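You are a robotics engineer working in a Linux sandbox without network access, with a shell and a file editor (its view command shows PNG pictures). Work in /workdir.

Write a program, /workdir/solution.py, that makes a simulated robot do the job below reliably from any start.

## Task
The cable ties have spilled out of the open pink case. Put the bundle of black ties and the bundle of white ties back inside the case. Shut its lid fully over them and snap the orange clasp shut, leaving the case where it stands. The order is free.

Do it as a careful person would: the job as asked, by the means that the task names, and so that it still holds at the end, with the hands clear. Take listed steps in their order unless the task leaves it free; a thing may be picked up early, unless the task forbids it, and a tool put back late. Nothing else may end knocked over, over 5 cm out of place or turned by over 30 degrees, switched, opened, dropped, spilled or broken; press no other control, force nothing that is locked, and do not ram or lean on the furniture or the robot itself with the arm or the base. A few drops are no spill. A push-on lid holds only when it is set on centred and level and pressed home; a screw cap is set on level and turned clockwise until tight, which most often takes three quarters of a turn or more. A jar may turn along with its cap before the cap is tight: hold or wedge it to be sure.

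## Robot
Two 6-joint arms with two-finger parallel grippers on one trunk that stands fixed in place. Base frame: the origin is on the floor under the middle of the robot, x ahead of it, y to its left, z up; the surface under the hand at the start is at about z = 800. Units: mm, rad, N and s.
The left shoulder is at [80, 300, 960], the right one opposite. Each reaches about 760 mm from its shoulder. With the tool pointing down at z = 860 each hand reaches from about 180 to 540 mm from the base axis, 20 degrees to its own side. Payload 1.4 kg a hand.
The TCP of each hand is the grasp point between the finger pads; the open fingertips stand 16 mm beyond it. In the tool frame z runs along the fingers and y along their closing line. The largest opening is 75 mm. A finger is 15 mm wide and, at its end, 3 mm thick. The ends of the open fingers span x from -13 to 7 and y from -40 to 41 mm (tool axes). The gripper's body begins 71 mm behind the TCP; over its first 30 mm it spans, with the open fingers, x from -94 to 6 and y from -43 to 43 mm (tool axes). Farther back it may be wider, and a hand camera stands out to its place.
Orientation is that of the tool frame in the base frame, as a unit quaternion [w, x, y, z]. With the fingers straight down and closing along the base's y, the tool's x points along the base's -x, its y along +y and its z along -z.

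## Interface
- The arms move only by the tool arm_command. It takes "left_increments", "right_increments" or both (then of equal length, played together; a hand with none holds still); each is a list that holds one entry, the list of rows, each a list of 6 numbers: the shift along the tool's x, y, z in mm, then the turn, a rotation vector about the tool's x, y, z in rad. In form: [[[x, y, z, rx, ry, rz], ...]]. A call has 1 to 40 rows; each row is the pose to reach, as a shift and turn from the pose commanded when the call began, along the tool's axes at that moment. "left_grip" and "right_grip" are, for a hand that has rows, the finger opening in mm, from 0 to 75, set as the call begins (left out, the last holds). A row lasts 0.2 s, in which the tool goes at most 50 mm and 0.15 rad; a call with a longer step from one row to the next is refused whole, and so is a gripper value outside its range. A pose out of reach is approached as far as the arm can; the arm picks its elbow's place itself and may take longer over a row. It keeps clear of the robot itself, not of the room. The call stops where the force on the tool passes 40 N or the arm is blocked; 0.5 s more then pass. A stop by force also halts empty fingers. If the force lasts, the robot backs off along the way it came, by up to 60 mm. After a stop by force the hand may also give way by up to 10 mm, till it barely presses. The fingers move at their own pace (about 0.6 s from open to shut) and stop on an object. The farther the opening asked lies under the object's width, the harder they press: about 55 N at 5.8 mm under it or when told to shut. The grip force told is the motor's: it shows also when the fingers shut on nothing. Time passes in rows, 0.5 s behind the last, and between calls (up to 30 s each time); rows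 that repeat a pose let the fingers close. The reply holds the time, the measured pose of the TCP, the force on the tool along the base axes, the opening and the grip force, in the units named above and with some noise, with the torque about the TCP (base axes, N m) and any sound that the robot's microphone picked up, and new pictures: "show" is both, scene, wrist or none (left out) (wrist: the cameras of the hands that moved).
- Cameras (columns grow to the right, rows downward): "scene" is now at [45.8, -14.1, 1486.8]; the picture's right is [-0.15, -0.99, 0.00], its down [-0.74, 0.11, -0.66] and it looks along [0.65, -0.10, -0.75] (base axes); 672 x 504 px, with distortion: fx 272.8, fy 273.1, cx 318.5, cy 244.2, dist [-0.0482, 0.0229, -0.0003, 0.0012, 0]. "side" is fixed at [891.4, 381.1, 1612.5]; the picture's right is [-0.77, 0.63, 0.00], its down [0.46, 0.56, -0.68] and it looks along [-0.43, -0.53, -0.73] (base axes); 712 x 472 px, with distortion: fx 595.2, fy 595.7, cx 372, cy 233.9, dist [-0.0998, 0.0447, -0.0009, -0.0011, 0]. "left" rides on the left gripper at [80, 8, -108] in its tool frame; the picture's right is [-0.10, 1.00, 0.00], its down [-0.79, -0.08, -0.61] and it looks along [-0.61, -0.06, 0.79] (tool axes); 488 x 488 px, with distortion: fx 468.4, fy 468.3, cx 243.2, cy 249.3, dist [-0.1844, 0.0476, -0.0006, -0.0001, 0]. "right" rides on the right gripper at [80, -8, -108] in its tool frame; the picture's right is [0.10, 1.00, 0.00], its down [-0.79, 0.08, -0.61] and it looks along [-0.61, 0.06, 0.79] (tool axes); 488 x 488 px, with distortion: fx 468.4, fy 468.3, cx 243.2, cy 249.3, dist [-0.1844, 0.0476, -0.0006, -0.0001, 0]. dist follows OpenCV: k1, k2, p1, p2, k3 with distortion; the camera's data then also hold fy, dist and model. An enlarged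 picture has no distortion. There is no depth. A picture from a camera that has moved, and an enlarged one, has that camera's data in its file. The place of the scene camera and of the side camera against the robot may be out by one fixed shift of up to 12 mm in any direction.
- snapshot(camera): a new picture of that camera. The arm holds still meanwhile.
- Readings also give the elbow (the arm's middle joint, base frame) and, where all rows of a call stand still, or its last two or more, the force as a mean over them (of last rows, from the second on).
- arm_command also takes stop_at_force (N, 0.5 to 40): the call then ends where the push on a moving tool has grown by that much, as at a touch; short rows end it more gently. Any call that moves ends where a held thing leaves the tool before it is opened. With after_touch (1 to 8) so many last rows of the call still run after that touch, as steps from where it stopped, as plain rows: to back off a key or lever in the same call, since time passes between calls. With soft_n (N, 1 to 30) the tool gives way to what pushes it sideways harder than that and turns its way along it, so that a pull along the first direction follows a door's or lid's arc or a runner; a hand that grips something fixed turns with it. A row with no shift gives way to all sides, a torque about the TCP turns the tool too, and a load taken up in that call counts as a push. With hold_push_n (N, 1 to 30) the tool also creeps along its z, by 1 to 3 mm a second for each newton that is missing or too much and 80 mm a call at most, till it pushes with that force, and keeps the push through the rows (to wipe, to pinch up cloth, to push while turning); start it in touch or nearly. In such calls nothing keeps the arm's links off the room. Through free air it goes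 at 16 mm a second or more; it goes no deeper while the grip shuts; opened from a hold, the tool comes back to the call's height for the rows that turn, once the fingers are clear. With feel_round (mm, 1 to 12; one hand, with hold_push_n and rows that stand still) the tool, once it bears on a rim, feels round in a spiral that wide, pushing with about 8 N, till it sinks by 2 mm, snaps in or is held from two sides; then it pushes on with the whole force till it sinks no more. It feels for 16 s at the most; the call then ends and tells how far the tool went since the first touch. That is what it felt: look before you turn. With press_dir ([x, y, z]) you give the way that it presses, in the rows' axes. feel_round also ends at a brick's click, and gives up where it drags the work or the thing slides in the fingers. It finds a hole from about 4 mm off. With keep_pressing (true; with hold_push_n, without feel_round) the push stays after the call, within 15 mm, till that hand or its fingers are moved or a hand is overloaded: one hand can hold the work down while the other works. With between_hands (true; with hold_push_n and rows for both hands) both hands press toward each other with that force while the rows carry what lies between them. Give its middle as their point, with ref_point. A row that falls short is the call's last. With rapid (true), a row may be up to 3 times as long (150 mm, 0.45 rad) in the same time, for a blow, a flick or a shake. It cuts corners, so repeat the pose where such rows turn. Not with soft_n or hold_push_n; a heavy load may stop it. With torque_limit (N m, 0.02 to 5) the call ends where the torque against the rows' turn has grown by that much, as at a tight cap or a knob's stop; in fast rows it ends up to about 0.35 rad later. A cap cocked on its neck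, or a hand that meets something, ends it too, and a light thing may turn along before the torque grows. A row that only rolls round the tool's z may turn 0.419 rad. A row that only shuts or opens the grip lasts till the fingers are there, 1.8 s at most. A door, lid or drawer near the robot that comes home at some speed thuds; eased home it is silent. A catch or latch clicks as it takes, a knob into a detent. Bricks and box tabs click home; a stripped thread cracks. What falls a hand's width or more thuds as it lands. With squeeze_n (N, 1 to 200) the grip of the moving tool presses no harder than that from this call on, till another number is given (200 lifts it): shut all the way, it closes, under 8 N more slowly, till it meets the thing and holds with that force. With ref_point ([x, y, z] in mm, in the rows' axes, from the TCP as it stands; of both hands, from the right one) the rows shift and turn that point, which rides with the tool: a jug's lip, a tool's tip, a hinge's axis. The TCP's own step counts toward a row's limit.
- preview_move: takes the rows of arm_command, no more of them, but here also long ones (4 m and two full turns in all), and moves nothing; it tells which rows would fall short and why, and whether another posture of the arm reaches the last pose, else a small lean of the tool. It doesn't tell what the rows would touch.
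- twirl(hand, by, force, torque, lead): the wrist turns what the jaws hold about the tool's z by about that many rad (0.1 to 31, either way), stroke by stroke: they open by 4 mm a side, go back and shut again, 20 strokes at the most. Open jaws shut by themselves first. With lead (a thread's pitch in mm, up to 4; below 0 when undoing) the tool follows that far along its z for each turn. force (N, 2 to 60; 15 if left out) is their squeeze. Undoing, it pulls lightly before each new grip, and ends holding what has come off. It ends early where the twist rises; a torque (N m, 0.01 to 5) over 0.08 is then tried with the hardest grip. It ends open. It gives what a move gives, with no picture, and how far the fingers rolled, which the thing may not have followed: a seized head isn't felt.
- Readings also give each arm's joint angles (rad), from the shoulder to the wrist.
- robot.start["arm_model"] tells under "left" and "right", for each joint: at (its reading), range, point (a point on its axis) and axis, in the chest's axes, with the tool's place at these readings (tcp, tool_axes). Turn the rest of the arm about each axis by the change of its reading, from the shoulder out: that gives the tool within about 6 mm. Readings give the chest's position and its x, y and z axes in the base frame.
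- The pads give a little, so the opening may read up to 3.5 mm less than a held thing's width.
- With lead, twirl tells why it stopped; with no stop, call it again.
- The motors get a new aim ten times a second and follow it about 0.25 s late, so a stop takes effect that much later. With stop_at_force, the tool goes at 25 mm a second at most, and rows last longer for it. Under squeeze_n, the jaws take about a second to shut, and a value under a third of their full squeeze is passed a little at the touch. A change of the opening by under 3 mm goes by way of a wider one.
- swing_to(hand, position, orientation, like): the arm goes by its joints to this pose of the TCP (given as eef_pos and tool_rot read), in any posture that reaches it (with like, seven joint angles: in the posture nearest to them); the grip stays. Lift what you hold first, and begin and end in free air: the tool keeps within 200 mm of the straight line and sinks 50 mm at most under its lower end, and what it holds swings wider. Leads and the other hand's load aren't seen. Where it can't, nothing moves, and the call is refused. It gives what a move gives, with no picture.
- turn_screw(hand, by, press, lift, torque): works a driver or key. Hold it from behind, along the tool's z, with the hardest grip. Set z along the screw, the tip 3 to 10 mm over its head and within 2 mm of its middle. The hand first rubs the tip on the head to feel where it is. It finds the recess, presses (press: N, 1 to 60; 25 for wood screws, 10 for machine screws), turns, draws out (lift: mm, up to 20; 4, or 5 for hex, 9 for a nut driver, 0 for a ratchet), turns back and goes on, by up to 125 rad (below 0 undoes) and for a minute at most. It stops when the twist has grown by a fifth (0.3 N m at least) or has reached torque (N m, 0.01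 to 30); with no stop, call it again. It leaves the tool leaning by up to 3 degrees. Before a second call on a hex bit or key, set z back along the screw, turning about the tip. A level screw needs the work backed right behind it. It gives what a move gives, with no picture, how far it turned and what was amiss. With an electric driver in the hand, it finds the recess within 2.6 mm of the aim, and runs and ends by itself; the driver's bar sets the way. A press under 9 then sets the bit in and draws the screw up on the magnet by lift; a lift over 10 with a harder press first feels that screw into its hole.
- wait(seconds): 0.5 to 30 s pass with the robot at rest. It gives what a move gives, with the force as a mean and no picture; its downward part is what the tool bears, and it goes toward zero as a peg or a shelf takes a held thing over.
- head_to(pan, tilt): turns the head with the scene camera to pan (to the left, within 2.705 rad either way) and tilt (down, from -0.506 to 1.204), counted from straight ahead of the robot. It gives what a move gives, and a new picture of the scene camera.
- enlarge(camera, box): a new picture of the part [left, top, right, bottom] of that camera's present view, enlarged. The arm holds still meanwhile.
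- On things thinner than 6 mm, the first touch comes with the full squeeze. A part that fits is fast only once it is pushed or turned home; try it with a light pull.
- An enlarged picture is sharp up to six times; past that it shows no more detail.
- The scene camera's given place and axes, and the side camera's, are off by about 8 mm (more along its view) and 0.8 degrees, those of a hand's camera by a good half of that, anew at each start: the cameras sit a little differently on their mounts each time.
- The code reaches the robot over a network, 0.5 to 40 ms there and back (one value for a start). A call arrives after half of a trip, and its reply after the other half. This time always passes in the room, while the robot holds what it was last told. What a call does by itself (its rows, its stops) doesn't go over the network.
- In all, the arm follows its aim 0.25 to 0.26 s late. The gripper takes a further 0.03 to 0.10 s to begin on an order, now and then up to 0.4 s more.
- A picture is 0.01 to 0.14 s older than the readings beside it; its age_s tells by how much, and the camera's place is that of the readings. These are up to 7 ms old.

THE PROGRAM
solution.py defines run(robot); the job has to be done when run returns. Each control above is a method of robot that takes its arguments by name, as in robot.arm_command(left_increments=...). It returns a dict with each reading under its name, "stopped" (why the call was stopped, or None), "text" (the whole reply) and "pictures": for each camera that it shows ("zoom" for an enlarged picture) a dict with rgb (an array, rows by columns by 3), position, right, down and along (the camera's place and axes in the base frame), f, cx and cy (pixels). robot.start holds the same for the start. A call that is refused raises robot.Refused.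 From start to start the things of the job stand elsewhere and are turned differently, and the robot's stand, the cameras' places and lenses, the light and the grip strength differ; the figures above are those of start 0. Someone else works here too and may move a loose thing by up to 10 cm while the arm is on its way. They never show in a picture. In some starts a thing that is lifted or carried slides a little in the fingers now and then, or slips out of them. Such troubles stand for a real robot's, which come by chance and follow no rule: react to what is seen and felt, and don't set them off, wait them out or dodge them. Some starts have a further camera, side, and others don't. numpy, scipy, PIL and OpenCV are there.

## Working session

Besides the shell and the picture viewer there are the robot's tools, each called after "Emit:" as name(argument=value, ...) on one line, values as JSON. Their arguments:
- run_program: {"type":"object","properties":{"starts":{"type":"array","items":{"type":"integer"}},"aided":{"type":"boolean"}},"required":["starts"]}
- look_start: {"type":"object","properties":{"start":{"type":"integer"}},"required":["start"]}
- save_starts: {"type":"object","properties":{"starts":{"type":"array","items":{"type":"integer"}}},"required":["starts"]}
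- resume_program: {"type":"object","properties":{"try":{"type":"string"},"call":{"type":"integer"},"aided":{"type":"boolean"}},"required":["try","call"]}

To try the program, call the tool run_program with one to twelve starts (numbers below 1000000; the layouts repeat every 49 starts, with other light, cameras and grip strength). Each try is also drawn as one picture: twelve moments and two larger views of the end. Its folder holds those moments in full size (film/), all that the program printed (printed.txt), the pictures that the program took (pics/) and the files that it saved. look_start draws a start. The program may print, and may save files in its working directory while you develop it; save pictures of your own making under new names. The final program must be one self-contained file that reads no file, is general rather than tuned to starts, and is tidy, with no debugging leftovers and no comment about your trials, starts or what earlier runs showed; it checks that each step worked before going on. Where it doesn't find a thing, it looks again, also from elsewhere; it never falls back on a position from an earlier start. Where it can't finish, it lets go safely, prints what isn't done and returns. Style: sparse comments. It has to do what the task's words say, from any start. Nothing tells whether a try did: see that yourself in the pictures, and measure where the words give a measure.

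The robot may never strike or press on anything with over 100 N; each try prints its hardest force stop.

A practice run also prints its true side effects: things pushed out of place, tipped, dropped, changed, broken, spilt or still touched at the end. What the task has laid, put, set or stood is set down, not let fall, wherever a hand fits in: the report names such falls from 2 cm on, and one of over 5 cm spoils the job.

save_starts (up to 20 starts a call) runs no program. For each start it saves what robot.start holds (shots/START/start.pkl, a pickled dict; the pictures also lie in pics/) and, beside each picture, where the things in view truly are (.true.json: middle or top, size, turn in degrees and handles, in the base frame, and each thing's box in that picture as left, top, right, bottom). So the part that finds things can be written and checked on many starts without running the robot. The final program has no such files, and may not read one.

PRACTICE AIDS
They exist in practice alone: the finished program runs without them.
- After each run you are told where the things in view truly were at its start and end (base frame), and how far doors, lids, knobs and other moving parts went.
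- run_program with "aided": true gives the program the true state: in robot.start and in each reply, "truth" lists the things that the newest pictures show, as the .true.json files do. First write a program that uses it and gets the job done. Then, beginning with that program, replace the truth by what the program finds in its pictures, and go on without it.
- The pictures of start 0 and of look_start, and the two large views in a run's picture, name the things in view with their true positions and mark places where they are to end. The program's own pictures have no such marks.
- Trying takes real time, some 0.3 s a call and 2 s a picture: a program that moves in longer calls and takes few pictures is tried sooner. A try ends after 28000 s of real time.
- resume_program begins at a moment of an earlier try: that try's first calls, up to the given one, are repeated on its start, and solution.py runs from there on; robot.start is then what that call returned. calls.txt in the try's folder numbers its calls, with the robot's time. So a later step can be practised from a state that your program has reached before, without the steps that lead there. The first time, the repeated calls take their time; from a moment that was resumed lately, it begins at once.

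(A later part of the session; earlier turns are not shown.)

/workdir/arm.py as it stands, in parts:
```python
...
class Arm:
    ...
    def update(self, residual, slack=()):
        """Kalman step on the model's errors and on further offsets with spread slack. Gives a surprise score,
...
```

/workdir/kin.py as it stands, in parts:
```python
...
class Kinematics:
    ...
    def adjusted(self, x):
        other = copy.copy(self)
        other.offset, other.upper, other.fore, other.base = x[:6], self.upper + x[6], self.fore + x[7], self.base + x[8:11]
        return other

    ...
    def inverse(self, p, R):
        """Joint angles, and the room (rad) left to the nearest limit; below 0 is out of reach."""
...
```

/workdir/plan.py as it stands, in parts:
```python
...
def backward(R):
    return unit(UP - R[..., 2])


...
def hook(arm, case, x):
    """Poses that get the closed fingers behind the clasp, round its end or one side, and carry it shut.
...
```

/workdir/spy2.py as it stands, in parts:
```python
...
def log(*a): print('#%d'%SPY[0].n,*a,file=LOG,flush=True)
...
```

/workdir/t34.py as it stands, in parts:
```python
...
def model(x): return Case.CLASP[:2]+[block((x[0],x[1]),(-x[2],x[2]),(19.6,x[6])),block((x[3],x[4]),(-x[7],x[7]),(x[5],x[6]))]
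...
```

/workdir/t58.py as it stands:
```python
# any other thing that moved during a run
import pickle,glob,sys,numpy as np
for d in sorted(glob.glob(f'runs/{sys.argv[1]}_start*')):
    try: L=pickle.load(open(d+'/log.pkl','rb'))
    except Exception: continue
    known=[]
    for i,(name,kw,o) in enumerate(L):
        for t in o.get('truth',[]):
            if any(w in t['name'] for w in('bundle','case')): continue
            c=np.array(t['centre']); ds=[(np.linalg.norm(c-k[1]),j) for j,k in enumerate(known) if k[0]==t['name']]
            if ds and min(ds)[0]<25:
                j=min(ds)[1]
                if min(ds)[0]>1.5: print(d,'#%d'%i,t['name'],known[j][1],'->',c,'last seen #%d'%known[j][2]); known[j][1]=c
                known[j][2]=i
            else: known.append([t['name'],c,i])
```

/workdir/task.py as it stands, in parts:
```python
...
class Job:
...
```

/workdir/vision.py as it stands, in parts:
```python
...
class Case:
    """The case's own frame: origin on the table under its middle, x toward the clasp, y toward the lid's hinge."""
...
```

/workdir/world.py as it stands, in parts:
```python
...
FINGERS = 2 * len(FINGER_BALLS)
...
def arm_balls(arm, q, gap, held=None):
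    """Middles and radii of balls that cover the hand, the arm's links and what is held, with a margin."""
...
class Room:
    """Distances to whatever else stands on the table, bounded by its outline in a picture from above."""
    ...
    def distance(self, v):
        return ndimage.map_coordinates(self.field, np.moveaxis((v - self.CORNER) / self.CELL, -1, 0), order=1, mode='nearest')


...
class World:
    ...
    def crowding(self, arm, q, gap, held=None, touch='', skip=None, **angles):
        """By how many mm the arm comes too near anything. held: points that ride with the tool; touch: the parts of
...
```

```bash
cd /workdir && cat kin.py vision.py
```

```text
import copy
import numpy as np
from scipy.spatial.transform import Rotation as Rot

TABLE = 800.0
UP = np.array([0.0, 0.0, 1.0])
DOWN_TOOL = np.diag([-1.0, 1.0, -1.0])
JOINTS = [0, 1, 3, 4, 5, 6]


def rot(v):
    return Rot.from_rotvec(np.reshape(v, (-1, 3))).as_matrix().reshape(*np.shape(v), 3)


def turn(axis, angle):
    return rot(np.multiply.outer(angle, np.eye(3)[axis]))


def rotvec(R):
    return Rot.from_matrix(R).as_rotvec()


def unit(v):
    v = np.asarray(v, float)
    return v / np.maximum(np.linalg.norm(v, axis=-1, keepdims=True), 1e-9)


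def wrap(a):
    return (a + np.pi) % (2 * np.pi) - np.pi


def dot(a, b):
    return (a * b).sum(-1)


class Kinematics:
    """Closed-form kinematics of one arm, with its lengths taken from the robot's own model."""

    def __init__(self, start, side):
        m = start['arm_model'][side]
        pts = np.array(m['point'], float)[JOINTS] + start['chest position']
        axes = unit(np.array(m['axis'], float)[JOINTS])
        at = np.array(m['at'])[JOINTS]
        self.low, self.high = np.array(m['range'])[JOINTS].T
        self.sign = np.sign(axes[0, 2])
        self.base = np.r_[pts[0, :2], pts[1, 2]]
        self.shoulder = np.linalg.norm(pts[1, :2] - pts[0, :2])
        self.upper, self.fore = np.linalg.norm(np.diff(pts[1:4], axis=0), axis=1)
        wrist = pts[5] + axes[5] * dot(pts[4] - pts[5], axes[5])
        self.link = np.linalg.norm(wrist - pts[3])
        self.wrist = np.array(m['tool_axes']) @ (wrist - m['tcp'] - start['chest position'])
        self.bend = at[2] - np.arccos(dot(unit(pts[2] - pts[1]), unit(pts[3] - pts[2])))
        self.offset = np.zeros(6)

    def adjusted(self, x):
        other = copy.copy(self)
        other.offset, other.upper, other.fore, other.base = x[:6], self.upper + x[6], self.fore + x[7], self.base + x[8:11]
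        return other

    def forward(self, q):
        """TCP, tool axes, and the elbow, forearm end and wrist points."""
        q = q + self.offset
        az = self.sign * q[..., 0]
        out = np.stack([np.cos(az), np.sin(az), 0 * az], -1)
        n = np.cross(UP, out)

        def way(pitch):
            return out * np.sin(pitch)[..., None] + UP * np.cos(pitch)[..., None]

        elbow = self.base + self.shoulder * out + self.upper * way(q[..., 1])
        end = elbow + self.fore * way(q[..., 1] + q[..., 2] - self.bend)
        link = way(q[..., 1] + q[..., 2] + q[..., 3])
        wrist = end + self.link * link
        swing = (self.sign * (q[..., 4] - np.pi / 2))[..., None]
        roll = (self.sign * q[..., 5])[..., None]
        z = link * np.cos(swing) - n * np.sin(swing)
        x0 = np.cross(n, link)
        x = x0 * np.cos(roll) + np.cross(z, x0) * np.sin(roll)
        R = np.stack([x, np.cross(z, x), z], -1)
        return wrist - R @ self.wrist, R, np.stack([elbow, end, wrist], -2)

    def inverse(self, p, R):
        """Joint angles, and the room (rad) left to the nearest limit; below 0 is out of reach."""
        w = p + R @ self.wrist - self.base
        az = np.arctan2(w[..., 1], w[..., 0])
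        out = np.stack([np.cos(az), np.sin(az), 0 * az], -1)
        n = np.cross(UP, out)
        x, z = np.broadcast_to(R[..., 0], w.shape), np.broadcast_to(R[..., 2], w.shape)
        side = np.clip(dot(z, n), -1, 1)
        link = unit(z - n * side[..., None])
        x0 = np.cross(n, link)
        roll = np.arctan2(dot(x, np.cross(z, x0)), dot(x, x0))
        end = w - self.link * link
        r, h = dot(end, out) - self.shoulder, end[..., 2]
        c = (r * r + h * h - self.upper ** 2 - self.fore ** 2) / (2 * self.upper * self.fore)
        elbow = np.arccos(np.clip(c, -1, 1))
        q2 = np.arctan2(r, h) - np.arctan2(self.fore * np.sin(elbow), self.upper + self.fore * np.cos(elbow))
        q3 = elbow + self.bend
        q4 = wrap(np.arctan2(dot(link, out), link[..., 2]) - q2 - q3)
        q = np.stack([self.sign * az, q2, q3, q4, np.pi / 2 - self.sign * np.arcsin(side), self.sign * roll], -1)
        q = q - self.offset
        room = np.minimum(q - self.low, self.high - q).min(-1) - 0.05
        return q, np.minimum(room, np.where(c < 1, elbow - max(self.offset[2], 0), 1 - c) - 0.33)
import copy
import cv2
import numpy as np
from kin import *


def solve(residual, sigma, scales=(None,), steps=6):
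    """Gauss-Newton for offsets from zero with priors sigma; gives them and their covariance.
    Each scale narrows what counts as an inlier; without one, all residuals count and have a spread of 1."""
    sigma = np.asarray(sigma, float)
    x = np.zeros(len(sigma))
    nudges = np.diag(np.clip(sigma, 1e-3, 1.0) * 0.01)
    for scale in scales:
        for _ in range(steps):
            r = residual(x)
            J = np.stack([(residual(x + n) - r) / n.sum() if s else 0 * r for n, s in zip(nudges, sigma)], 1)
            w = 1 / (1 + (r / scale) ** 2) ** 2 / scale ** 2 if scale else np.ones(len(r))
            prior = np.maximum(sigma, 1e-6) ** -2
            cov = np.linalg.inv(J.T @ (J * w[:, None]) + np.diag(prior))
            step = -cov @ (J.T @ (w * r) + prior * x)
            x = x + step
            if np.abs(J @ step).mean() < 0.03 * (scale or 1):
                break
    return x, cov


def search(spans, cost, first, enough=np.inf, seed=None, batch=400):
    """The cheapest point found in a box, by random trials that gather round the best ones.
    A result that is near enough but not below it is searched for again at more length."""
    rng = np.random.default_rng(0)
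    low, high = np.array(spans, float).T
    for count, rounds, shrink in ((first, 5, 0.65), (4000, 14, 0.85)):
        x = rng.uniform(low, high, (count, len(low)))
        if seed is not None:
            x[0] = seed
        c = cost(x)
        for k in range(rounds):
            best = np.argsort(c)[:max(4, int(0.12 * batch * shrink ** (1.6 * k)))]
            step = rng.normal(size=(batch, len(low))) * (rng.random((batch, len(low))) < 0.5) * 0.15 * shrink ** k
            trial = np.clip(x[rng.choice(best, batch)] + step * (high - low), low, high)
            x, c = np.r_[x[best], trial], np.r_[c[best], cost(trial)]
        seed = x[c.argmin()]
        if not enough < c.min() < enough + 100:
            break
    return seed, c.min()


def sample(image, uv):
    uv = uv.astype(np.float32)
    return cv2.remap(image.astype(np.float32), uv[..., 0], uv[..., 1], cv2.INTER_LINEAR)


def ramp(v, low, high):
    return np.clip((v - low) / (high - low), 0, 1)


class View:
    """A picture with its camera, and its pixels sorted by colour."""

    def __init__(self, pic):
        self.rgb = cv2.GaussianBlur(pic['rgb'].astype(np.float32), (0, 0), 0.7)
        self.size = np.array(self.rgb.shape[1::-1])
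        self.p = np.array(pic['position'], float)
        self.R = Rot.from_matrix(np.array([pic['right'], pic['down'], pic['along']], float).T).as_matrix()
        self.K = np.array([[pic['f'], 0, pic['cx']], [0, pic.get('fy', pic['f']), pic['cy']], [0, 0, 1]])
        self.dist = np.array(pic.get('dist', np.zeros(5)), float)
        self.hidden = np.zeros(self.rgb.shape[:2], bool)
        r, g, b = np.moveaxis(self.rgb, -1, 0)
        total = r + g + b + 15
        self.blueness, self.redness, self.yellowness = (b - r) / total, (r - g) / total, (g - b) / total
        self.blue = (self.blueness > 0.125) & (b > g)
        self.orange = (self.blueness < -0.06) & (self.redness > 0.03) & (self.yellowness > 0.42 * self.redness) & (r > 50)
        self.warm = (self.redness > 0.06) & (self.blueness < -0.02) & (r > 50) | self.orange
        self.pink = self.warm & (self.yellowness < 0.04)
        self.light = total / (np.median(total[self.blue]) if self.blue.sum() > 500 else 330)

    def moved(self, turn, shift):
        other = copy.copy(self)
        other.R, other.p = turn @ self.R, self.p + shift
        return other

    def flat(self, uv):
        uv = np.asarray(uv, float).reshape(-1, 1, 2)
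        if not len(uv):
            return np.zeros((0, 2))
        return cv2.undistortPointsIter(uv, self.K, self.dist, None, None, (3, 20, 1e-8)).reshape(-1, 2)

    def pixels(self, points):
        c = (np.asarray(points, float) - self.p) @ self.R
        n = c[..., :2] / np.maximum(c[..., 2:], 1.0)
        r2 = np.minimum(dot(n, n), 1.0 if self.dist[0] < -0.12 else 4.0)[..., None]
        k1, k2, p1, p2, k3 = self.dist
        n = n * (1 + r2 * (k1 + r2 * (k2 + r2 * k3)) + 2 * (n @ [p2, p1])[..., None]) + r2 * [p2, p1]
        return np.clip(n * self.K[[0, 1], [0, 1]] + self.K[:2, 2], -9000, 9000)

    def on_plane(self, uv, z):
        n = self.flat(uv)
        rays = np.c_[n, np.ones(len(n))] @ self.R.T
        return self.p + rays * ((z - self.p[2]) / np.minimum(rays[:, 2:], -0.05))

    def covered(self, solids, grow=1):
        mask = np.zeros(self.hidden.shape, np.uint8)
        for v in solids:
            cv2.fillConvexPoly(mask, cv2.convexHull(self.pixels(v).astype(np.int32)), 1)
        return cv2.dilate(mask, np.ones((grow, grow), np.uint8)) > 0

    def hide(self, solids, grow=9):
        self.hidden = self.hidden | self.covered(solids, grow)

    def aligned(self, solids, reach=130):
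        """This view, turned so that the solids cover as much pink and as little table as they can."""
        evidence = (self.pink.astype(np.float32) - self.blue) * ~self.hidden
        scores = cv2.matchTemplate(np.pad(evidence, reach), self.covered(solids).astype(np.float32), cv2.TM_CCORR)
        right, down = (np.array(cv2.minMaxLoc(scores)[3]) - reach) / self.K[0, 0]
        return self.moved(rot(self.R @ [down, -right, 0]), 0)


def outline(view, inside, outside, channel):
    """Sub-pixel points where the one mask borders on the other."""
    mask = cv2.morphologyEx(inside.astype(np.uint8), cv2.MORPH_OPEN, np.ones((3, 3), np.uint8))
    rings = [c[:, 0] for c in cv2.findContours(mask, cv2.RETR_LIST, cv2.CHAIN_APPROX_NONE)[0] if len(c) > 60]
    if not rings:
        return np.zeros((0, 2))
    uv = np.concatenate(rings)
    uv = uv[::max(2, len(uv) // 900)]
    soft = cv2.GaussianBlur(mask.astype(np.float32), (0, 0), 1.5)
    normal = -unit(np.stack([cv2.Sobel(soft, -1, *d)[uv[:, 1], uv[:, 0]] for d in ((1, 0), (0, 1))], -1))
    t = np.arange(-4, 4.1, 0.5)
    across = uv[:, None] + normal[:, None] * t[:, None]
    good = (sample(outside, across)[:, -2:].min(1) > 0.5) & (sample(mask, across)[:, 0] > 0.5)
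    good &= ~view.hidden[uv[:, 1], uv[:, 0]]
    drop = np.maximum(-np.diff(sample(channel, across), axis=1), 0) ** 2
    offset = drop @ (t[1:] - 0.25) / (drop.sum(1) + 1e-6)
    return view.flat((uv + normal * offset[:, None])[good])


def outside_by(solids, R, t, points):
    """Signed distance of picture points from the joint silhouette of convex solids."""
    best = np.full(len(points), np.inf)
    for v in solids:
        c = v @ R.T + t
        n = c[:, :2] / np.maximum(c[:, 2:], 5)
        hull = n[cv2.convexHull((n * 1000).astype(np.float32), returnPoints=False)[:, 0]]
        edge = np.roll(hull, -1, 0) - hull
        normal = unit(edge[:, ::-1] * [1, -1])
        best = np.minimum(best, (points @ normal.T - dot(hull, normal)).max(1))
    return best


def block(xs, ys, zs):
    return np.array([(x, y, z) for x in xs for y in ys for z in zs], float)


def slab(half_x, half_y, zs, radius, bevels):
    a = np.linspace(0, np.pi / 2, 4)
    layers = ((zs[0], bevels[0]), (zs[0] + bevels[0], 0), (zs[1] - bevels[1], 0), (zs[1], bevels[1]))
    return np.concatenate([np.c_[sx * (half_x - radius + (radius - inset) * np.cos(a)),
                                 sy * (half_y - radius + (radius - inset) * np.sin(a)), z + 0 * a]
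                           for z, inset in layers for sx in (-1, 1) for sy in (-1, 1)])


class Case:
    """The case's own frame: origin on the table under its middle, x toward the clasp, y toward the lid's hinge."""
    HINGE = np.array([0.0, 58.0, 36.0])
    PIVOT = np.array([98.0, 0.0, 16.0])
    LID_OPEN, CLASP_OPEN = np.radians([110, 70])
    BODY = [slab(95, 55, (0, 36), 12, (4.7, 1.3)), block((-64, -36), (56, 60), (34, 38)),
            block((36, 64), (56, 60), (34, 38))]
    LID = [slab(96.5, 56.5, (36.4, 44.6), 3.4, (1.7, 1.7)), block((-17.5, 17.5), (-68.5, -50), (38.6, 43.4)),
           block((90, 103.6), (-14.8, 14.8), (37.4, 42.1))]
    CLASP = [block((96, 100), (-16, 16), (14, 18)), block((98, 108), (-12.7, 12.7), (18.8, 19.6)),
             block((105.5, 107.8), (-12.6, 12.6), (19.6, 47)), block((98.4, 111.6), (-12.7, 12.7), (43.6, 47))]

    def __init__(self, xy, yaw, lid=LID_OPEN, clasp=CLASP_OPEN):
        self.p, self.yaw, self.lid, self.clasp = np.array([xy[0], xy[1], TABLE]), yaw, lid, clasp
        self.R = rot([0, 0, yaw])

    def changed(self, x):
        return Case(self.p[:2] + x[:2], self.yaw + x[2], self.lid + x[3], self.clasp + x[4])

    def world(self, v):
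        return np.asarray(v, float) @ self.R.T + self.p

    def local(self, v):
        return (v - self.p) @ self.R

    def covers(self, v):
        return (np.abs(self.local(v)[..., :2]) < [95, 54]).all(-1)

    def on_lid(self, v, angle=None):
        turn = rot([-(self.lid if angle is None else angle), 0, 0])
        return self.world((np.asarray(v, float) - self.HINGE) @ turn.T + self.HINGE)

    def on_clasp(self, v, angle=None):
        turn = rot(np.multiply.outer(self.clasp if angle is None else angle, [0, 1, 0]))
        return self.world((turn @ (np.asarray(v, float) - self.PIVOT)[..., None])[..., 0] + self.PIVOT)

    def pink(self):
        return [self.world(v) for v in self.BODY] + [self.on_lid(v) for v in self.LID]

    def orange(self):
        return [self.on_clasp(v) for v in self.CLASP]


class Fit:
    """The case's outline fitted to a picture. camera: how far its turn and place may be off; loose: likewise the
    case's place, turn, lid and clasp. Holds the corrected view and case, and how much outline (mm) agrees."""

    def __init__(self, view, case, camera, loose, scales=(12, 4, 1.2)):
        r, g, b = np.moveaxis(view.rgb, -1, 0)
        rim = outline(view, view.warm, view.blue, r - b)
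        seam = outline(view, view.orange, ~view.orange & ~view.blue, g - b)
        distance = np.linalg.norm(case.p - view.p)

        def residual(x):
            seen, c = view.moved(rot(x[:3]), x[3:6]), case.changed(x[6:])
            R, t = seen.R.T, -seen.R.T @ seen.p
            clasp = outside_by(c.orange(), R, t, np.r_[rim, seam])
            return distance * np.r_[np.minimum(outside_by(c.pink(), R, t, rim), clasp[:len(rim)]), clasp[len(rim):]]

        near = np.abs(residual(np.zeros(11))) < 6 * scales[0]
        rim, seam = rim[near[:len(rim)]], seam[near[len(rim):]]
        self.view, self.case, self.length, self.share = view, case, 0, 0.0
        if len(rim) >= 30:
            sigma = [camera[0]] * 3 + [camera[1]] * 3 + [loose[0], *loose]
            x, cov = solve(residual, sigma, scales)
            others = [x[10], *np.linspace(0, Case.CLASP_OPEN, 15) - case.clasp]
            best = others[np.argmin([np.minimum(np.abs(residual(np.r_[x[:10], a])), 3).sum() for a in others])]
            if abs(best - x[10]) > 0.1:
                case = case.changed([0, 0, 0, 0, best])
                x, cov = solve(residual, sigma, scales)
            miss = np.abs(residual(x))[:len(rim)]
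            self.view, self.case, self.cov = view.moved(rot(x[:3]), x[3:6]), case.changed(x[6:]), cov
            self.length = 4 * len(np.unique(np.floor(rim[miss < 1.5] * distance / 4), axis=0))
            self.share = (miss < 1.5).sum() / max(1, (miss < 25).sum())
        self.good = self.length > 170 and self.share > 0.55


def guess_cases(view, lids):
    """Rough poses of the case, best first, from the largest pink patch."""
    pink = cv2.morphologyEx((view.pink & (view.light > 0.45)).astype(np.uint8), cv2.MORPH_OPEN, np.ones((5, 5), np.uint8))
    count, labels, stats, _ = cv2.connectedComponentsWithStats(cv2.dilate(pink, np.ones((11, 11), np.uint8)))
    if count < 2:
        return []
    patch = (labels == 1 + np.argmax(stats[1:, 4])) & (pink > 0)
    middle = view.on_plane(np.argwhere(patch).mean(0)[::-1], TABLE + 40)[0]
    clasp = cv2.morphologyEx(view.orange.astype(np.uint8), cv2.MORPH_OPEN, np.ones((3, 3), np.uint8)) > 0
    found = []
    for lid in lids:
        for yaw in np.radians(np.arange(0, 360, 10)):
            case = Case(middle, yaw, lid)
            for _ in range(2):
                mask = view.covered(case.pink())
                if mask.any():
                    shift = middle - view.on_plane(np.argwhere(mask).mean(0)[::-1], TABLE + 40)[0]
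                    case = Case(case.p + shift, yaw, lid)
            mask = view.covered(case.pink())
            reach = view.covered([case.world(block((90, 135), (-25, 25), (0, 45)))])
            found.append(((mask & patch).sum() / (mask | patch).sum() + 0.05 * ((reach & clasp).sum() > 15), case))
    return [c for score, c in sorted(found, key=lambda f: -f[0]) if score > 0.4]


FINGER_RIM = np.array([(7.7, 6.5, -5), (7.7, 2.7, 16), (7.7, 0, 16), (-3, 0, 16), (-21, 0, -4)])


def fingertips(view, tcp, R, gap):
    """Where the two fingertips show in a hand camera's picture; None if they do not stand out."""
    grad = np.stack([cv2.Sobel(view.rgb, -1, 1, 0), cv2.Sobel(view.rgb, -1, 0, 1)], -1) / 8
    shifts = np.stack(np.meshgrid(np.arange(-45, 46.0), np.arange(-45, 46.0)), -1)
    found = []
    for side in (-1, 1):
        corners = view.pixels(tcp + ((FINGER_RIM + [0, gap / 2, 0]) * [1, side, 1]) @ R.T)
        score, count = 0, 0
        for a, b in zip(corners, corners[1:]):
            normal = unit((b - a)[::-1] * [1, -1])
            strength = np.tanh(np.linalg.norm(grad @ normal, axis=-1) / 25)
            strength -= 0.5 * np.tanh(np.linalg.norm(grad @ unit(b - a), axis=-1) / 25)
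            for uv in np.linspace(a, b, int(np.linalg.norm(b - a) / 2) + 3)[1:-1]:
                score, count = score + sample(strength, shifts + uv), count + 1
        fine = cv2.resize(score / count, None, fx=5, fy=5, interpolation=cv2.INTER_CUBIC)
        if fine.max() < 0.3:
            return None
        found.append(corners[2] + (np.array(np.unravel_index(fine.argmax(), fine.shape))[::-1] - 2) / 5 - 45)
    return view.flat(found)


class Bundle:
    HALF = 69.5

    def __init__(self, p, yaw, pitch=0.0, score=1.0):
        self.p, self.yaw, self.pitch, self.score = np.array(p, float), yaw, pitch, score
        self.R = turn(2, yaw) @ turn(1, pitch)

    def points(self):
        return self.p + np.outer(np.linspace(-self.HALF, self.HALF, 7), self.R[:, 0])


def resting(case, x):
    """Middles and pitches of bundles that lie over (x, y, yaw): on the table, in the case or on its rim."""
    s = np.linspace(-Bundle.HALF, Bundle.HALF, 20)
    line = np.c_[x[:, :2], 0 * x[:, 0]][:, None] + s[:, None] * turn(2, x[:, 2])[:, None, :, 0]
    inside = case.covers(line)
    crossing = np.diff(inside, axis=1)
    rim = np.pad(crossing, ((0, 0), (1, 0))) & (s > 0) | np.pad(crossing, ((0, 0), (0, 1))) & (s < 0)
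    ground = np.where(rim, 42, 6 + 3 * inside)
    slopes = (ground[:, None, 10:] - ground[:, :10, None]) / (s[10:] - s[:10, None])
    heights = (ground[:, :10, None] - slopes * s[:10, None]).reshape(len(x), -1)
    return np.c_[x[:, :2], TABLE + heights.max(1)], -np.arctan(slopes.reshape(len(x), -1)[np.arange(len(x)), heights.argmax(1)])


def bundle_weights(s, t, flare=7.5):
    """For places along and across a bundle: how much each counts as the bundle, and as the strip on either side."""
    out = np.maximum(np.abs(t) - (5.0 + flare * np.abs(s) / Bundle.HALF), np.abs(s) - Bundle.HALF)
    ring = ramp(out, 1, 5) * ramp(out, 14, 10)
    return [(w / w.sum()).astype(np.float32) for w in (ramp(out, 1, -1), ring * (t > 0), ring * (t < 0))]


def find_bundle(view, case, colour, centre, radius, allowed=None):
    """The best match for a bundle of that colour, with bare table or the case round it, within radius of centre."""
    opening = view.covered([case.world(block((-92, 92), (-52, 52), (36,)))])
    like = ramp(view.redness, -0.13, -0.08) * ramp(view.yellowness, 0.2, 0.1) * ramp(view.blueness, 0.19, 0.11)
    if colour == 'black':
        like *= ramp(view.redness, 0.16, 0.105) * ramp(view.light, 0.85, 0.6)
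    else:
        like *= ramp(view.redness, 0.075, 0.045) * ramp(view.light + 0.2 * opening, 0.85, 1.15)
    bare = np.maximum(ramp(view.blueness, 0.09, 0.14), view.warm | opening) * (1 - like)
    blur = 1.3 * view.K[0, 0] / np.linalg.norm(np.r_[centre[:2], TABLE] - view.p)
    evidence = cv2.GaussianBlur((2 * np.dstack([like, bare, bare]) - 1) * ~view.hidden[..., None], (0, 0), blur)

    def score(ties, left, right):
        return 0.5 * ties + 0.4 * np.minimum(left, right) + 0.1 * np.maximum(left, right)

    def square(half):
        return np.meshgrid(*[3.0 * np.arange(-(half // 3), half // 3 + 1)] * 2)

    x, y = square(radius + 90)
    grid = np.stack([x + centre[0], y + centre[1], 0 * x + TABLE + 7], -1)
    tops, grid = cv2.split(sample(evidence, view.pixels(grid))), grid[30:-30, 30:-30]
    (x, y), yaws = square(90), np.radians(np.arange(0, 180, 6))
    scores = np.array([score(*[cv2.matchTemplate(top, w, cv2.TM_CCORR) for top, w in zip(tops, bundle_weights(
        x * np.cos(yaw) + y * np.sin(yaw), y * np.cos(yaw) - x * np.sin(yaw)))]) for yaw in yaws])
    if allowed:
        scores[:, ~allowed(grid)] = -1
    k, i, j = np.unravel_index(scores.argmax(), scores.shape)
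    rough = np.r_[grid[i, j, :2], yaws[k]]
    spots = block(np.arange(-82, 83, 4), np.arange(-24, 25, 3), (0,))

    def refined(flare, rise):
        weights = np.transpose(bundle_weights(*spots.T[:2], flare))

        def cost(x):
            p, pitch = resting(case, x)
            seen = sample(evidence, view.pixels(p[:, None] + rise * UP + spots @ np.swapaxes(turn(2, x[:, 2]) @ turn(1, pitch), 1, 2)))
            return (0.03 + 0.05 * rise) * (p[:, 2] > TABLE + 12) - score(*(seen * weights).sum(1).T)

        x, c = search(rough[:, None] + np.outer([30, 30, 0.3], [-1, 1]), cost, 1500, seed=rough)
        p, pitch = resting(case, x[None])
        return Bundle(p[0], x[2], pitch[0], -c)

    flat = refined(7.5, 0)
    on_edge = refined(2, 7) if 0.3 < flat.score < 0.75 else flat
    return on_edge if on_edge.score > flat.score + 0.05 else flat
```

```bash
cd /workdir && cat runs/045_start46/printed.txt; tail -50 runs/045_start46/calls.txt | cut -c1-220; echo; python3 t58.py 043; python3 sm.py 043; cat doc.txt; cat replay.py
```

```text
look case 408 0.98 [0.8 2.1 0. ] [-2.1 72.6] gaze -0.82
clasp 1.36 72.5950155850238 case d[1. 0. 0.] dyaw 0.0 tilt 0 lid -0.0 clasp 70.0
hook [12.    0.22 -0.45 -0.06  0.22 10.43] 16 1.9093783577088987
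look case 424 0.97 [ 3.4 19.5  0. ] [0.5 0.6] gaze -0.71
clasp 0.5 0.5774357316246459 case d[ 6. 19.  0.] dyaw 0.0 tilt 0 lid -0.0 clasp 0.0
hook [11.99  0.22 -0.26 -0.39 -0.02 10.49] 2 0.7188706750056475
look case 380 0.96 [ 1.3 -1.4  0. ] [0.7 7. ] gaze -0.81
clasp 0.5 7.038133469218843 case d[ 6. 18.  0.] dyaw 0.0 tilt 0 lid -0.0 clasp 5.3
hook [12.    0.25 -0.29 -0.31  0.22 10.63] 5 0.7990160810269177
look case 540 0.99 [-0.7 -0.8  0. ] [1.8 3.3] gaze -0.76
clasp 0.57 3.3003812944526802 case d[ 6. 18.  0.] dyaw 0.0 tilt 0 lid -0.0 clasp 2.3
hook [12.    0.22 -0.3  -0.34 -0.13 10.05] 6 0.7608336150937083
look case 384 0.98 [ 0.5 -1.2  0. ] [ 1.9 12.1] gaze -0.82
clasp 0.61 12.132776932965424 case d[ 6. 17.  0.] dyaw 0.0 tilt 0 lid -0.0 clasp 10.2
hook [12.    1.02 -0.25  0.11  0.59 10.25] 9 0.9477903947767772
look case 348 0.95 [1.1 0.1 0. ] [0.5 2.1] gaze -0.82
clasp 0.65 2.0842461339582528 case d[ 7. 17.  0.] dyaw 1.0 tilt 0 lid -0.0 clasp 0.0
103 303.4 s arm_command
104 304.9 s wait
105 304.9 s snapshot
106 318.0 s arm_command
107 319.1 s arm_command
108 320.4 s arm_command
109 326.6 s arm_command
110 332.4 s arm_command
111 333.9 s wait
112 333.9 s snapshot
113 342.1 s arm_command
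114 343.3 s arm_command
115 344.6 s arm_command
116 348.3 s arm_command
117 349.3 s arm_command
118 351.3 s arm_command
119 352.8 s wait
120 352.9 s snapshot
121 356.4 s arm_command
122 357.5 s arm_command
123 358.2 s arm_command
124 358.9 s arm_command
125 359.7 s arm_command
126 361.0 s arm_command
127 361.8 s arm_command
128 366.5 s arm_command
129 367.6 s arm_command
130 369.6 s arm_command
131 371.1 s wait
132 371.1 s snapshot
133 374.6 s arm_command
134 375.9 s arm_command
135 376.7 s arm_command
136 377.4 s arm_command
137 378.1 s arm_command
138 379.5 s arm_command
139 384.2 s arm_command
140 385.1 s arm_command
141 389.6 s arm_command
142 391.1 s wait
143 391.1 s snapshot
144 405.1 s arm_command
145 406.2 s arm_command
146 407.0 s arm_command
147 408.1 s arm_command
148 413.6 s arm_command
149 414.6 s arm_command
150 421.2 s arm_command
151 422.8 s wait
152 422.8 s snapshot

043_start40 c3 G0 c5 G25 R draw c5 G25 R [#99thud] lid-0 sl sl sl share17l cl71 h(16,0.7) cl43 h(12,0.6) cl32 h(11,0.5) cl24 h(17,0.5) cl18 h(23,0.5) cl11 S10 share9r cl11 h(2,0.8) cl1 S-1 sl sl 
043_start15 c2 G0 c3 G25 R c10 G25 c9 G24 R [#149thud] lid1 share22r share21r cl71 h(19,1.8) cl70 h(24,1.3) cl17 h(10,1.1) cl61 h(26,1.6) cl56 S57 share30r cl56 h(15,1.3) cl49 h(18,1.4) cl8 h(4,0.8) cl1 S2 
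043_start5 c6 G0 c3 G25 R c15 G25 R [#90thud] lid1 share13r cl73 h(9,0.7) cl13 h(2,0.8) cl1 S2 
043_start27 c1 G25 R c7 G0 c4 G25 R [#82thud] lid0 share7r share9r cl70 h(7,1.0) cl1 h(2,0.8) cl3 h(5,0.8) cl2 S1 
043_start42 c5 G25 R draw draw c8 G25 R ? ? ? ? ? ? ? ? ? ? ? Stopped: the white bundle was not found. Not done: putting t
043_start23 c5 G25 R c6 G25 R [#70thud] lid-0 sl sl sl share18r share33r cl74 h(26,2.0) cl0 h(1,0.8) cl1 S-1 sl sl 
043_start35 c4 G25 R c10 G0 c11 G25 R [#83thud] lid0 share30r share32r cl9 cl16 h(14,1.2) cl21 cl65 h(37,1.2) cl44 h(31,1.3) cl30 h(27,1.3) cl14 h(10,1.2) cl3 h(6,0.9) cl1 S1 
043_start43 c6 G25 R draw c9 G25 R [#91thud] lid-0 sl sl share25r cl74 h(29,2.0) cl-0 h(2,0.8) nofit#138 cl0 cl0 cl-1 S-1 sl sl 
043_start44 c4 G25 R draw c5 G25 R [#91thud] lid0 sl sl sl share15r cl71 h(13,2.0) cl-0 h(2,0.7) cl1 S-1 sl sl 
043_start25 c4 G25 R draw c7 G25 R [#86thud] lid-0 sl sl sl share18r cl76 h(31,2.1) cl1 h(1,0.8) cl2 S-2 sl sl 
043_start46 c2 G0 c3 G25 R c6 G25 R [#81thud] lid1 share18r share18r cl73 h(16,1.9) cl61 h(13,1.7) cl57 h(19,1.6) cl54 h(27,1.6) cl41 h(15,1.3) cl27 h(13,1.3) cl18 h(12,1.2) S12 share17r cl13 h(2,0.8) cl2 S1 
043_start33 c4 G25 R draw ? draw ? c16 G11 R [#102thud] lid0 sl sl sl share18r share30r cl71 h(17,2.0) cl-0 h(1,0.8) cl0 S-1 sl sl sl 
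"""doc"""
"""replay(run, upto): re-runs the run's own solution.py on its logged replies; returns (module, job) at call number upto."""
import pickle,sys,types,os,re
import numpy as np
np.set_printoptions(suppress=True,linewidth=200,precision=2)
class End(Exception): pass
def replay(run,upto,quiet=True,src=None):
    L=pickle.load(open(f'runs/{run}/log.pkl','rb'))
    text=src or open(f'runs/{run}/solution.py').read()
    text=text.replace("LOG=open('log.txt','w')","LOG=open('/dev/null','w')" if quiet else "import sys; LOG=sys.stdout")
    m=types.ModuleType('m'); exec(text,m.__dict__)
    class R:
        start=L[0][2]; n=0
        class Refused(Exception): pass
        def __getattr__(s,name):
            def f(**kw):
                if R.n>=upto: raise End()
                R.n+=1
                assert L[R.n][0]==name,(R.n,L[R.n][0],name)
                return L[R.n][2]
            return f
    S=m.Spy(R()); m.SPY.append(S); jobs=[]
    init=m.Job.__init__
    def new(self,robot): init(self,robot); jobs.append(self)
    m.Job.__init__=new
    try: m.main(S)
    except End: pass
    return m,jobs[0],L
```

View /workdir/runs/045_start46/film.png

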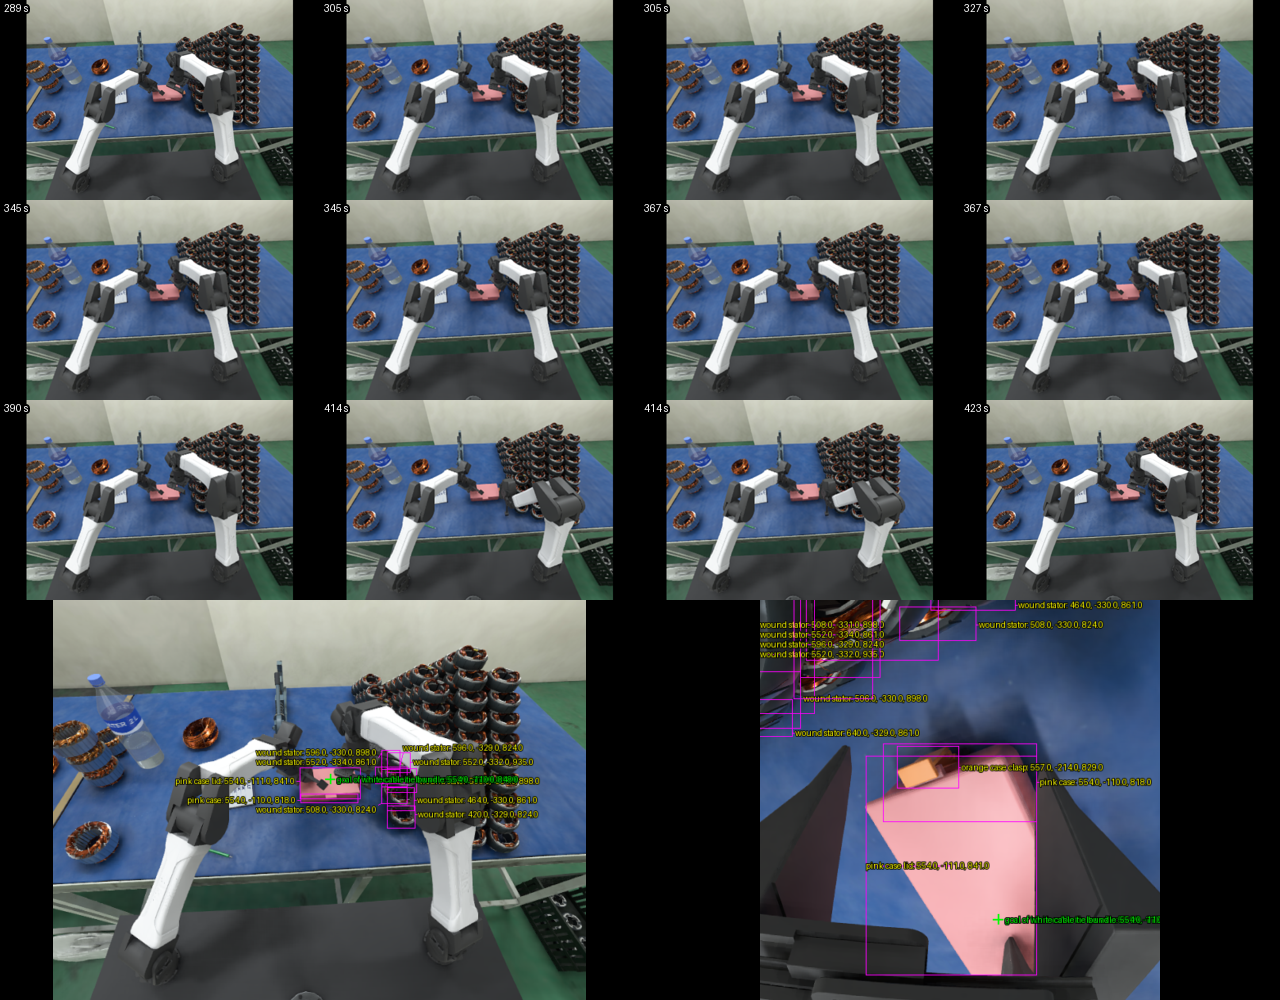

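```bash
cd /workdir && grep -n -E "hook|clasp|share" runs/043_start46/log.txt | cut -c1-170; cat exp14.py; cat runs/044_start46/printed.txt; cat t72.py; python3 - <<'E'
import pickle,numpy as np
L=pickle.load(open('runs/043_start46/log.pkl','rb'))
T={}
for n,kw,o in L:
    for t in o.get('truth',[]):
        if 'stator' in t['name']: T[tuple(np.round(np.array(t['centre'])/15))]=t
for t in sorted(T.values(),key=lambda t:(t['centre'][1],t['centre'][0]))[::-1][:60]:
    if -420<t['centre'][1]<0: print(t['centre'],t['size'],t.get('tilt'))
E
```

```text
42:#86 lid 0.6563094038474365 case d[0. 0. 0.] dyaw -1.0 tilt 0 lid -0.0 clasp 70.0
43:#86 share 18 right [-70.04   0.29   0.56  -0.01  -0.98]
46:#92 share 18 right [-56.32  -0.03   0.54  -0.07  -1.6 ]
48:#101 clasp 1.3 72.69314561430622 case d[ 0. -1.  0.] dyaw -1.0 tilt 0 lid -0.0 clasp 70.0
49:#101 hook [12.    0.2  -0.45 -0.06 -0.12  8.02] 16 1.9120165404998017
51:#110 clasp 1.08 60.97891825861574 case d[ 0. -1.  0.] dyaw -1.0 tilt 0 lid -0.0 clasp 58.0
52:#110 hook [12.    0.22 -0.46 -0.02 -0.2   9.66] 13 1.6942153680967804
54:#122 clasp 1.08 56.741398246694 case d[ 0. -1.  0.] dyaw -1.0 tilt 0 lid -0.0 clasp 54.4
55:#122 hook [12.    0.22 -0.47 -0.01  0.05 11.  ] 19 1.6189748425770778
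57:#131 clasp 0.93 53.79608345789874 case d[ 1. -1.  0.] dyaw -1.0 tilt 0 lid -0.0 clasp 50.9
58:#131 hook [12.    0.26 -0.45 -0.03 -0.09 11.  ] 27 1.553160673480379
60:#142 clasp 0.9 40.99864474961658 case d[ 1. -1.  0.] dyaw -1.0 tilt 0 lid -0.0 clasp 40.6
61:#142 hook [12.    1.02 -0.36 -0.29  1.13  7.78] 15 1.2973580938107518
63:#151 clasp 0.66 26.87099144413377 case d[ 2. -1.  0.] dyaw 0.0 tilt 0 lid -0.0 clasp 24.9
64:#151 hook [12.    1.05 -0.37 -0.27  0.72  7.92] 13 1.250001959538148
66:#163 clasp 0.7 17.788082515323627 case d[ 3. -1.  0.] dyaw 0.0 tilt 0 lid -0.0 clasp 15.6
67:#163 hook [12.    1.06 -0.35 -0.25  1.06  8.5 ] 12 1.197265793240065
70:#177 clasp in survey 11.643889864697341 case d[ 4. -1.  0.] dyaw 1.0 tilt 0 lid -0.0 clasp 11.7
71:#177 share 17 right [-31.71  -0.     0.58  -0.01  -1.51]
73:#185 clasp 0.84 13.035065650425699 case d[ 5. -2.  0.] dyaw 1.0 tilt 0 lid -0.0 clasp 11.7
74:#185 hook [12.    0.27 -0.39  0.23  0.04 11.  ] 2 0.779854524739555
76:#193 clasp 0.68 1.973059653626543 case d[ 5. -2.  0.] dyaw 0.0 tilt 0 lid -0.0 clasp 0.1
79:#198 clasp in survey 0.8035917969018297 case d[ 5. -2.  0.] dyaw 1.0 tilt 0 lid -0.0 clasp 0.1
def run(robot):
    job=restore(robot); world=job.world; worker=job.arms[0]
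    for k in range(2):
        x,cost=plan_hook(world,worker); p,R,_,over=hook(worker,world.case,x)
        p[2:-1]-=np.outer(EXTRA,world.case.R[:,0])
        log('hook',x,round(cost),over)
        if job.approach(worker,p[0],p[1],R[0],0):
            worker.trim=np.zeros(6); q=worker.model.inverse(p[2:],R)[0]
            if STEP:
                for a in q:
                    worker.follow([a],pace=3); b=worker.pose(); c=worker.pose(worker.aim)
                    log(' aim',world.case.local(c[0]+c[1]@TIP),'is',world.case.local(b[0]+b[1]@TIP),SPY[0].T['orange case clasp']['now'],SPY[0].T['pink case']['centre'],worker.reply['right_contact_force'])
            else: worker.follow(q,pace=3)
            world.case.clasp=0.0
        worker.line(worker.pose()[0]+40*backward(R[0]))
        job.clasp_shut(worker,R[0]); log(SPY[0].T['pink case'])
        if world.case.clasp<0.25: break
hook [12.    0.21 -0.46 -0.05  0.47  8.13] 16 1.9124217369085028
 aim [131.15  -4.56   7.26] is [138.88  -5.18  10.92] 64.4 [547.0, -127.0, 818.0] [-9.8, -5.9, 0.1]
 aim [126.68  -4.56  13.64] is [135.29  -5.31  16.84] 50.8 [548.0, -127.0, 818.0] [-14.2, -7.0, -0.8]
 aim [123.92  -4.56  20.26] is [134.65  -5.05  21.03] 45.4 [548.0, -127.0, 818.0] [-0.5, -2.5, -1.5]
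 aim [119.81  -4.56  26.29] is [129.07  -4.43  28.59] 30.5 [548.0, -127.0, 818.0] [-5.4, -4.1, 0.1]
 aim [116.52  -4.56  31.46] is [127.73  -4.44  31.06] 24.3 [548.0, -127.0, 818.0] [-3.2, -3.2, -0.1]
 aim [113.24  -4.56  35.55] is [120.97  -3.98  36.97] 9.9 [548.0, -127.0, 818.0] [-7.3, -3.3, -0.5]
 aim [109.23  -4.56  38.36] is [117.91  -3.75  38.6 ] 3.7 [548.0, -127.0, 818.0] [-11.2, -4.8, -0.9]
 aim [125.47  -4.56  41.75] is [125.11  -5.91  37.87] 2.7 [548.0, -127.0, 818.0] [11.1, 4.0, -0.3]
look case 440 1.0 [1.3 0.1 0. ] [0.4 4.7] gaze -0.82
clasp 0.53 4.6909155531482165 case d[1. 0. 0.] dyaw 0.0 tilt 0 lid -0.0 clasp 2.7
{'name': 'pink case', 'centre': [548.0, -127.0, 818.0], 'size': [190.0, 110.0, 36.0], 'yaw': -90.0, 'tilt': 0, 'foot_top_z': [800.0, 836.0]}
import glob,re,sys
for f in sorted(glob.glob('runs/0[34]*_start*/log.txt')):
    seq=[]
    for l in open(f):
        m=re.match(r'#\d+ clasp (\S+) (\S+) case .* clasp (\S+)',l)
        if m and m[1]!='in':
            seq.append('%s(%.0f)'%(m[3],float(m[2])))
        m=re.match(r'#\d+ hook \[(.*)\] (\S+) (\S+)',l)
        if m:
            x=[float(v) for v in m[1].split()]
            seq.append('[s%d c%s o%.1f]'%(round(x[4]) if len(x)>4 else 9,m[2],float(m[3])))
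        if 'share' in l: seq.append('|')
    if seq: print(f[5:-8],' '.join(seq))
[772.0, -329.0, 898.0] [85.0, 85.0, 49.0] 0
[728.0, -329.0, 861.0] [85.0, 85.0, 49.0] 0
[684.0, -329.0, 898.0] [85.0, 85.0, 49.0] 0
[640.0, -329.0, 861.0] [85.0, 85.0, 49.0] 0
[596.0, -329.0, 824.0] [85.0, 85.0, 49.0] 0
[596.0, -329.0, 898.0] [85.0, 85.0, 49.0] 0
[552.0, -329.0, 861.0] [85.0, 85.0, 49.0] 0
[508.0, -329.0, 898.0] [85.0, 85.0, 49.0] 0
[420.0, -329.0, 824.0] [85.0, 85.0, 49.0] 0
[728.0, -330.0, 935.0] [85.0, 85.0, 49.0] 0
[684.0, -330.0, 824.0] [85.0, 85.0, 49.0] 0
[640.0, -330.0, 935.0] [85.0, 85.0, 49.0] 0
[508.0, -330.0, 824.0] [85.0, 85.0, 49.0] 0
[464.0, -330.0, 861.0] [85.0, 85.0, 49.0] 0
[816.0, -331.0, 935.0] [85.0, 85.0, 49.0] 0
[552.0, -331.0, 935.0] [85.0, 85.0, 49.0] 0
```

```bash
cd /workdir && cat > t85.py <<'E'
import pickle,numpy as np
from task import *
np.set_printoptions(suppress=True,linewidth=200,precision=2)
S=pickle.load(open('v/state_043_start46_101.pkl','rb'))
L=pickle.load(open('runs/043_start46/log.pkl','rb'))
class R: start=L[0][2]
job=Job(R()); w=job.world
for a,d in zip(job.arms,S['arms']): a.__dict__.update(d); a.model=a.nominal.adjusted(a.errors)
w.case=Case(*S['case']); w.room=Room.__new__(Room); w.room.field=S['field'].astype(np.float32); w.other=S['other']
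a=job.arms[0]
for x in ([12,.22,-.45,-.06,.22,10.43],[12,.2,-.45,-.06,-.12,8.02],[12,1.02,-.25,.11,.59,10.25]):
    p,Rr,_,over=hook(a,w.case,np.array(x))
    p=np.r_[p,[p[-1]+40*backward(Rr[0])]]
    q,room=a.model.inverse(p,Rr); print('room',room); print('crowd',w.crowding(a,q,0,touch='clasp'))
    balls,radii=arm_balls(a,q,0); print('stack',(w.room.distance(balls)-radii).min(1),(w.room.distance(balls)-radii).argmin(1))
    print('true stack face gap',(balls[...,1]-radii+286.5)[:, :FINGERS+12].min(1))
E
python3 t85.py
```

```text
room [ 0.28  0.35  0.31  0.28  0.25  0.22  0.18  0.13  0.08  0.15 -0.03]
crowd [ -8.68   1.15  -4.1   -6.35  -7.87  -8.71  -7.84  -5.33  -2.92 -14.81 -35.18]
stack [ 8.68 -1.15 12.84 15.29 17.98 21.51 26.52 32.81 39.84 25.54 35.18] [0 0 1 1 1 1 1 1 1 1 0]
true stack face gap [16.09  7.84 21.27 23.69 26.45 30.56 35.85 42.13 49.14 34.88 43.12]
room [ 0.21  0.29  0.25  0.23  0.2   0.16  0.11  0.06 -0.01  0.07 -0.19]
crowd [-10.97  -2.16  -3.99  -6.29  -7.63  -8.7   -7.7   -5.37  -3.12 -14.85 -35.11]
stack [10.97  2.16 12.69 15.13 17.91 21.53 26.52 32.8  39.82 25.54 35.11] [ 0 45 45 45 45  1  1  1  1  1  0]
true stack face gap [18.58 10.29 21.31 23.73 26.5  30.6  35.9  42.17 49.18 34.92 43.22]
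room [0.67 0.74 0.81 0.81 0.81 0.82 0.83 0.84 0.87 0.83 0.77]
crowd [19.8  29.08 29.08 23.42 17.93 13.    7.97  2.53  0.5  11.68  4.2 ]
stack [-19.8  -27.32 -11.1  -11.94 -11.48  -9.48  -6.58  -2.53   3.26 -11.68  -4.2 ] [48 42 42 42 42 42 42 42 42 42 48]
true stack face gap [-11.39 -14.1   -0.6   -1.59  -1.05   0.82   3.36   7.06  13.72  -1.28   1.43]
```

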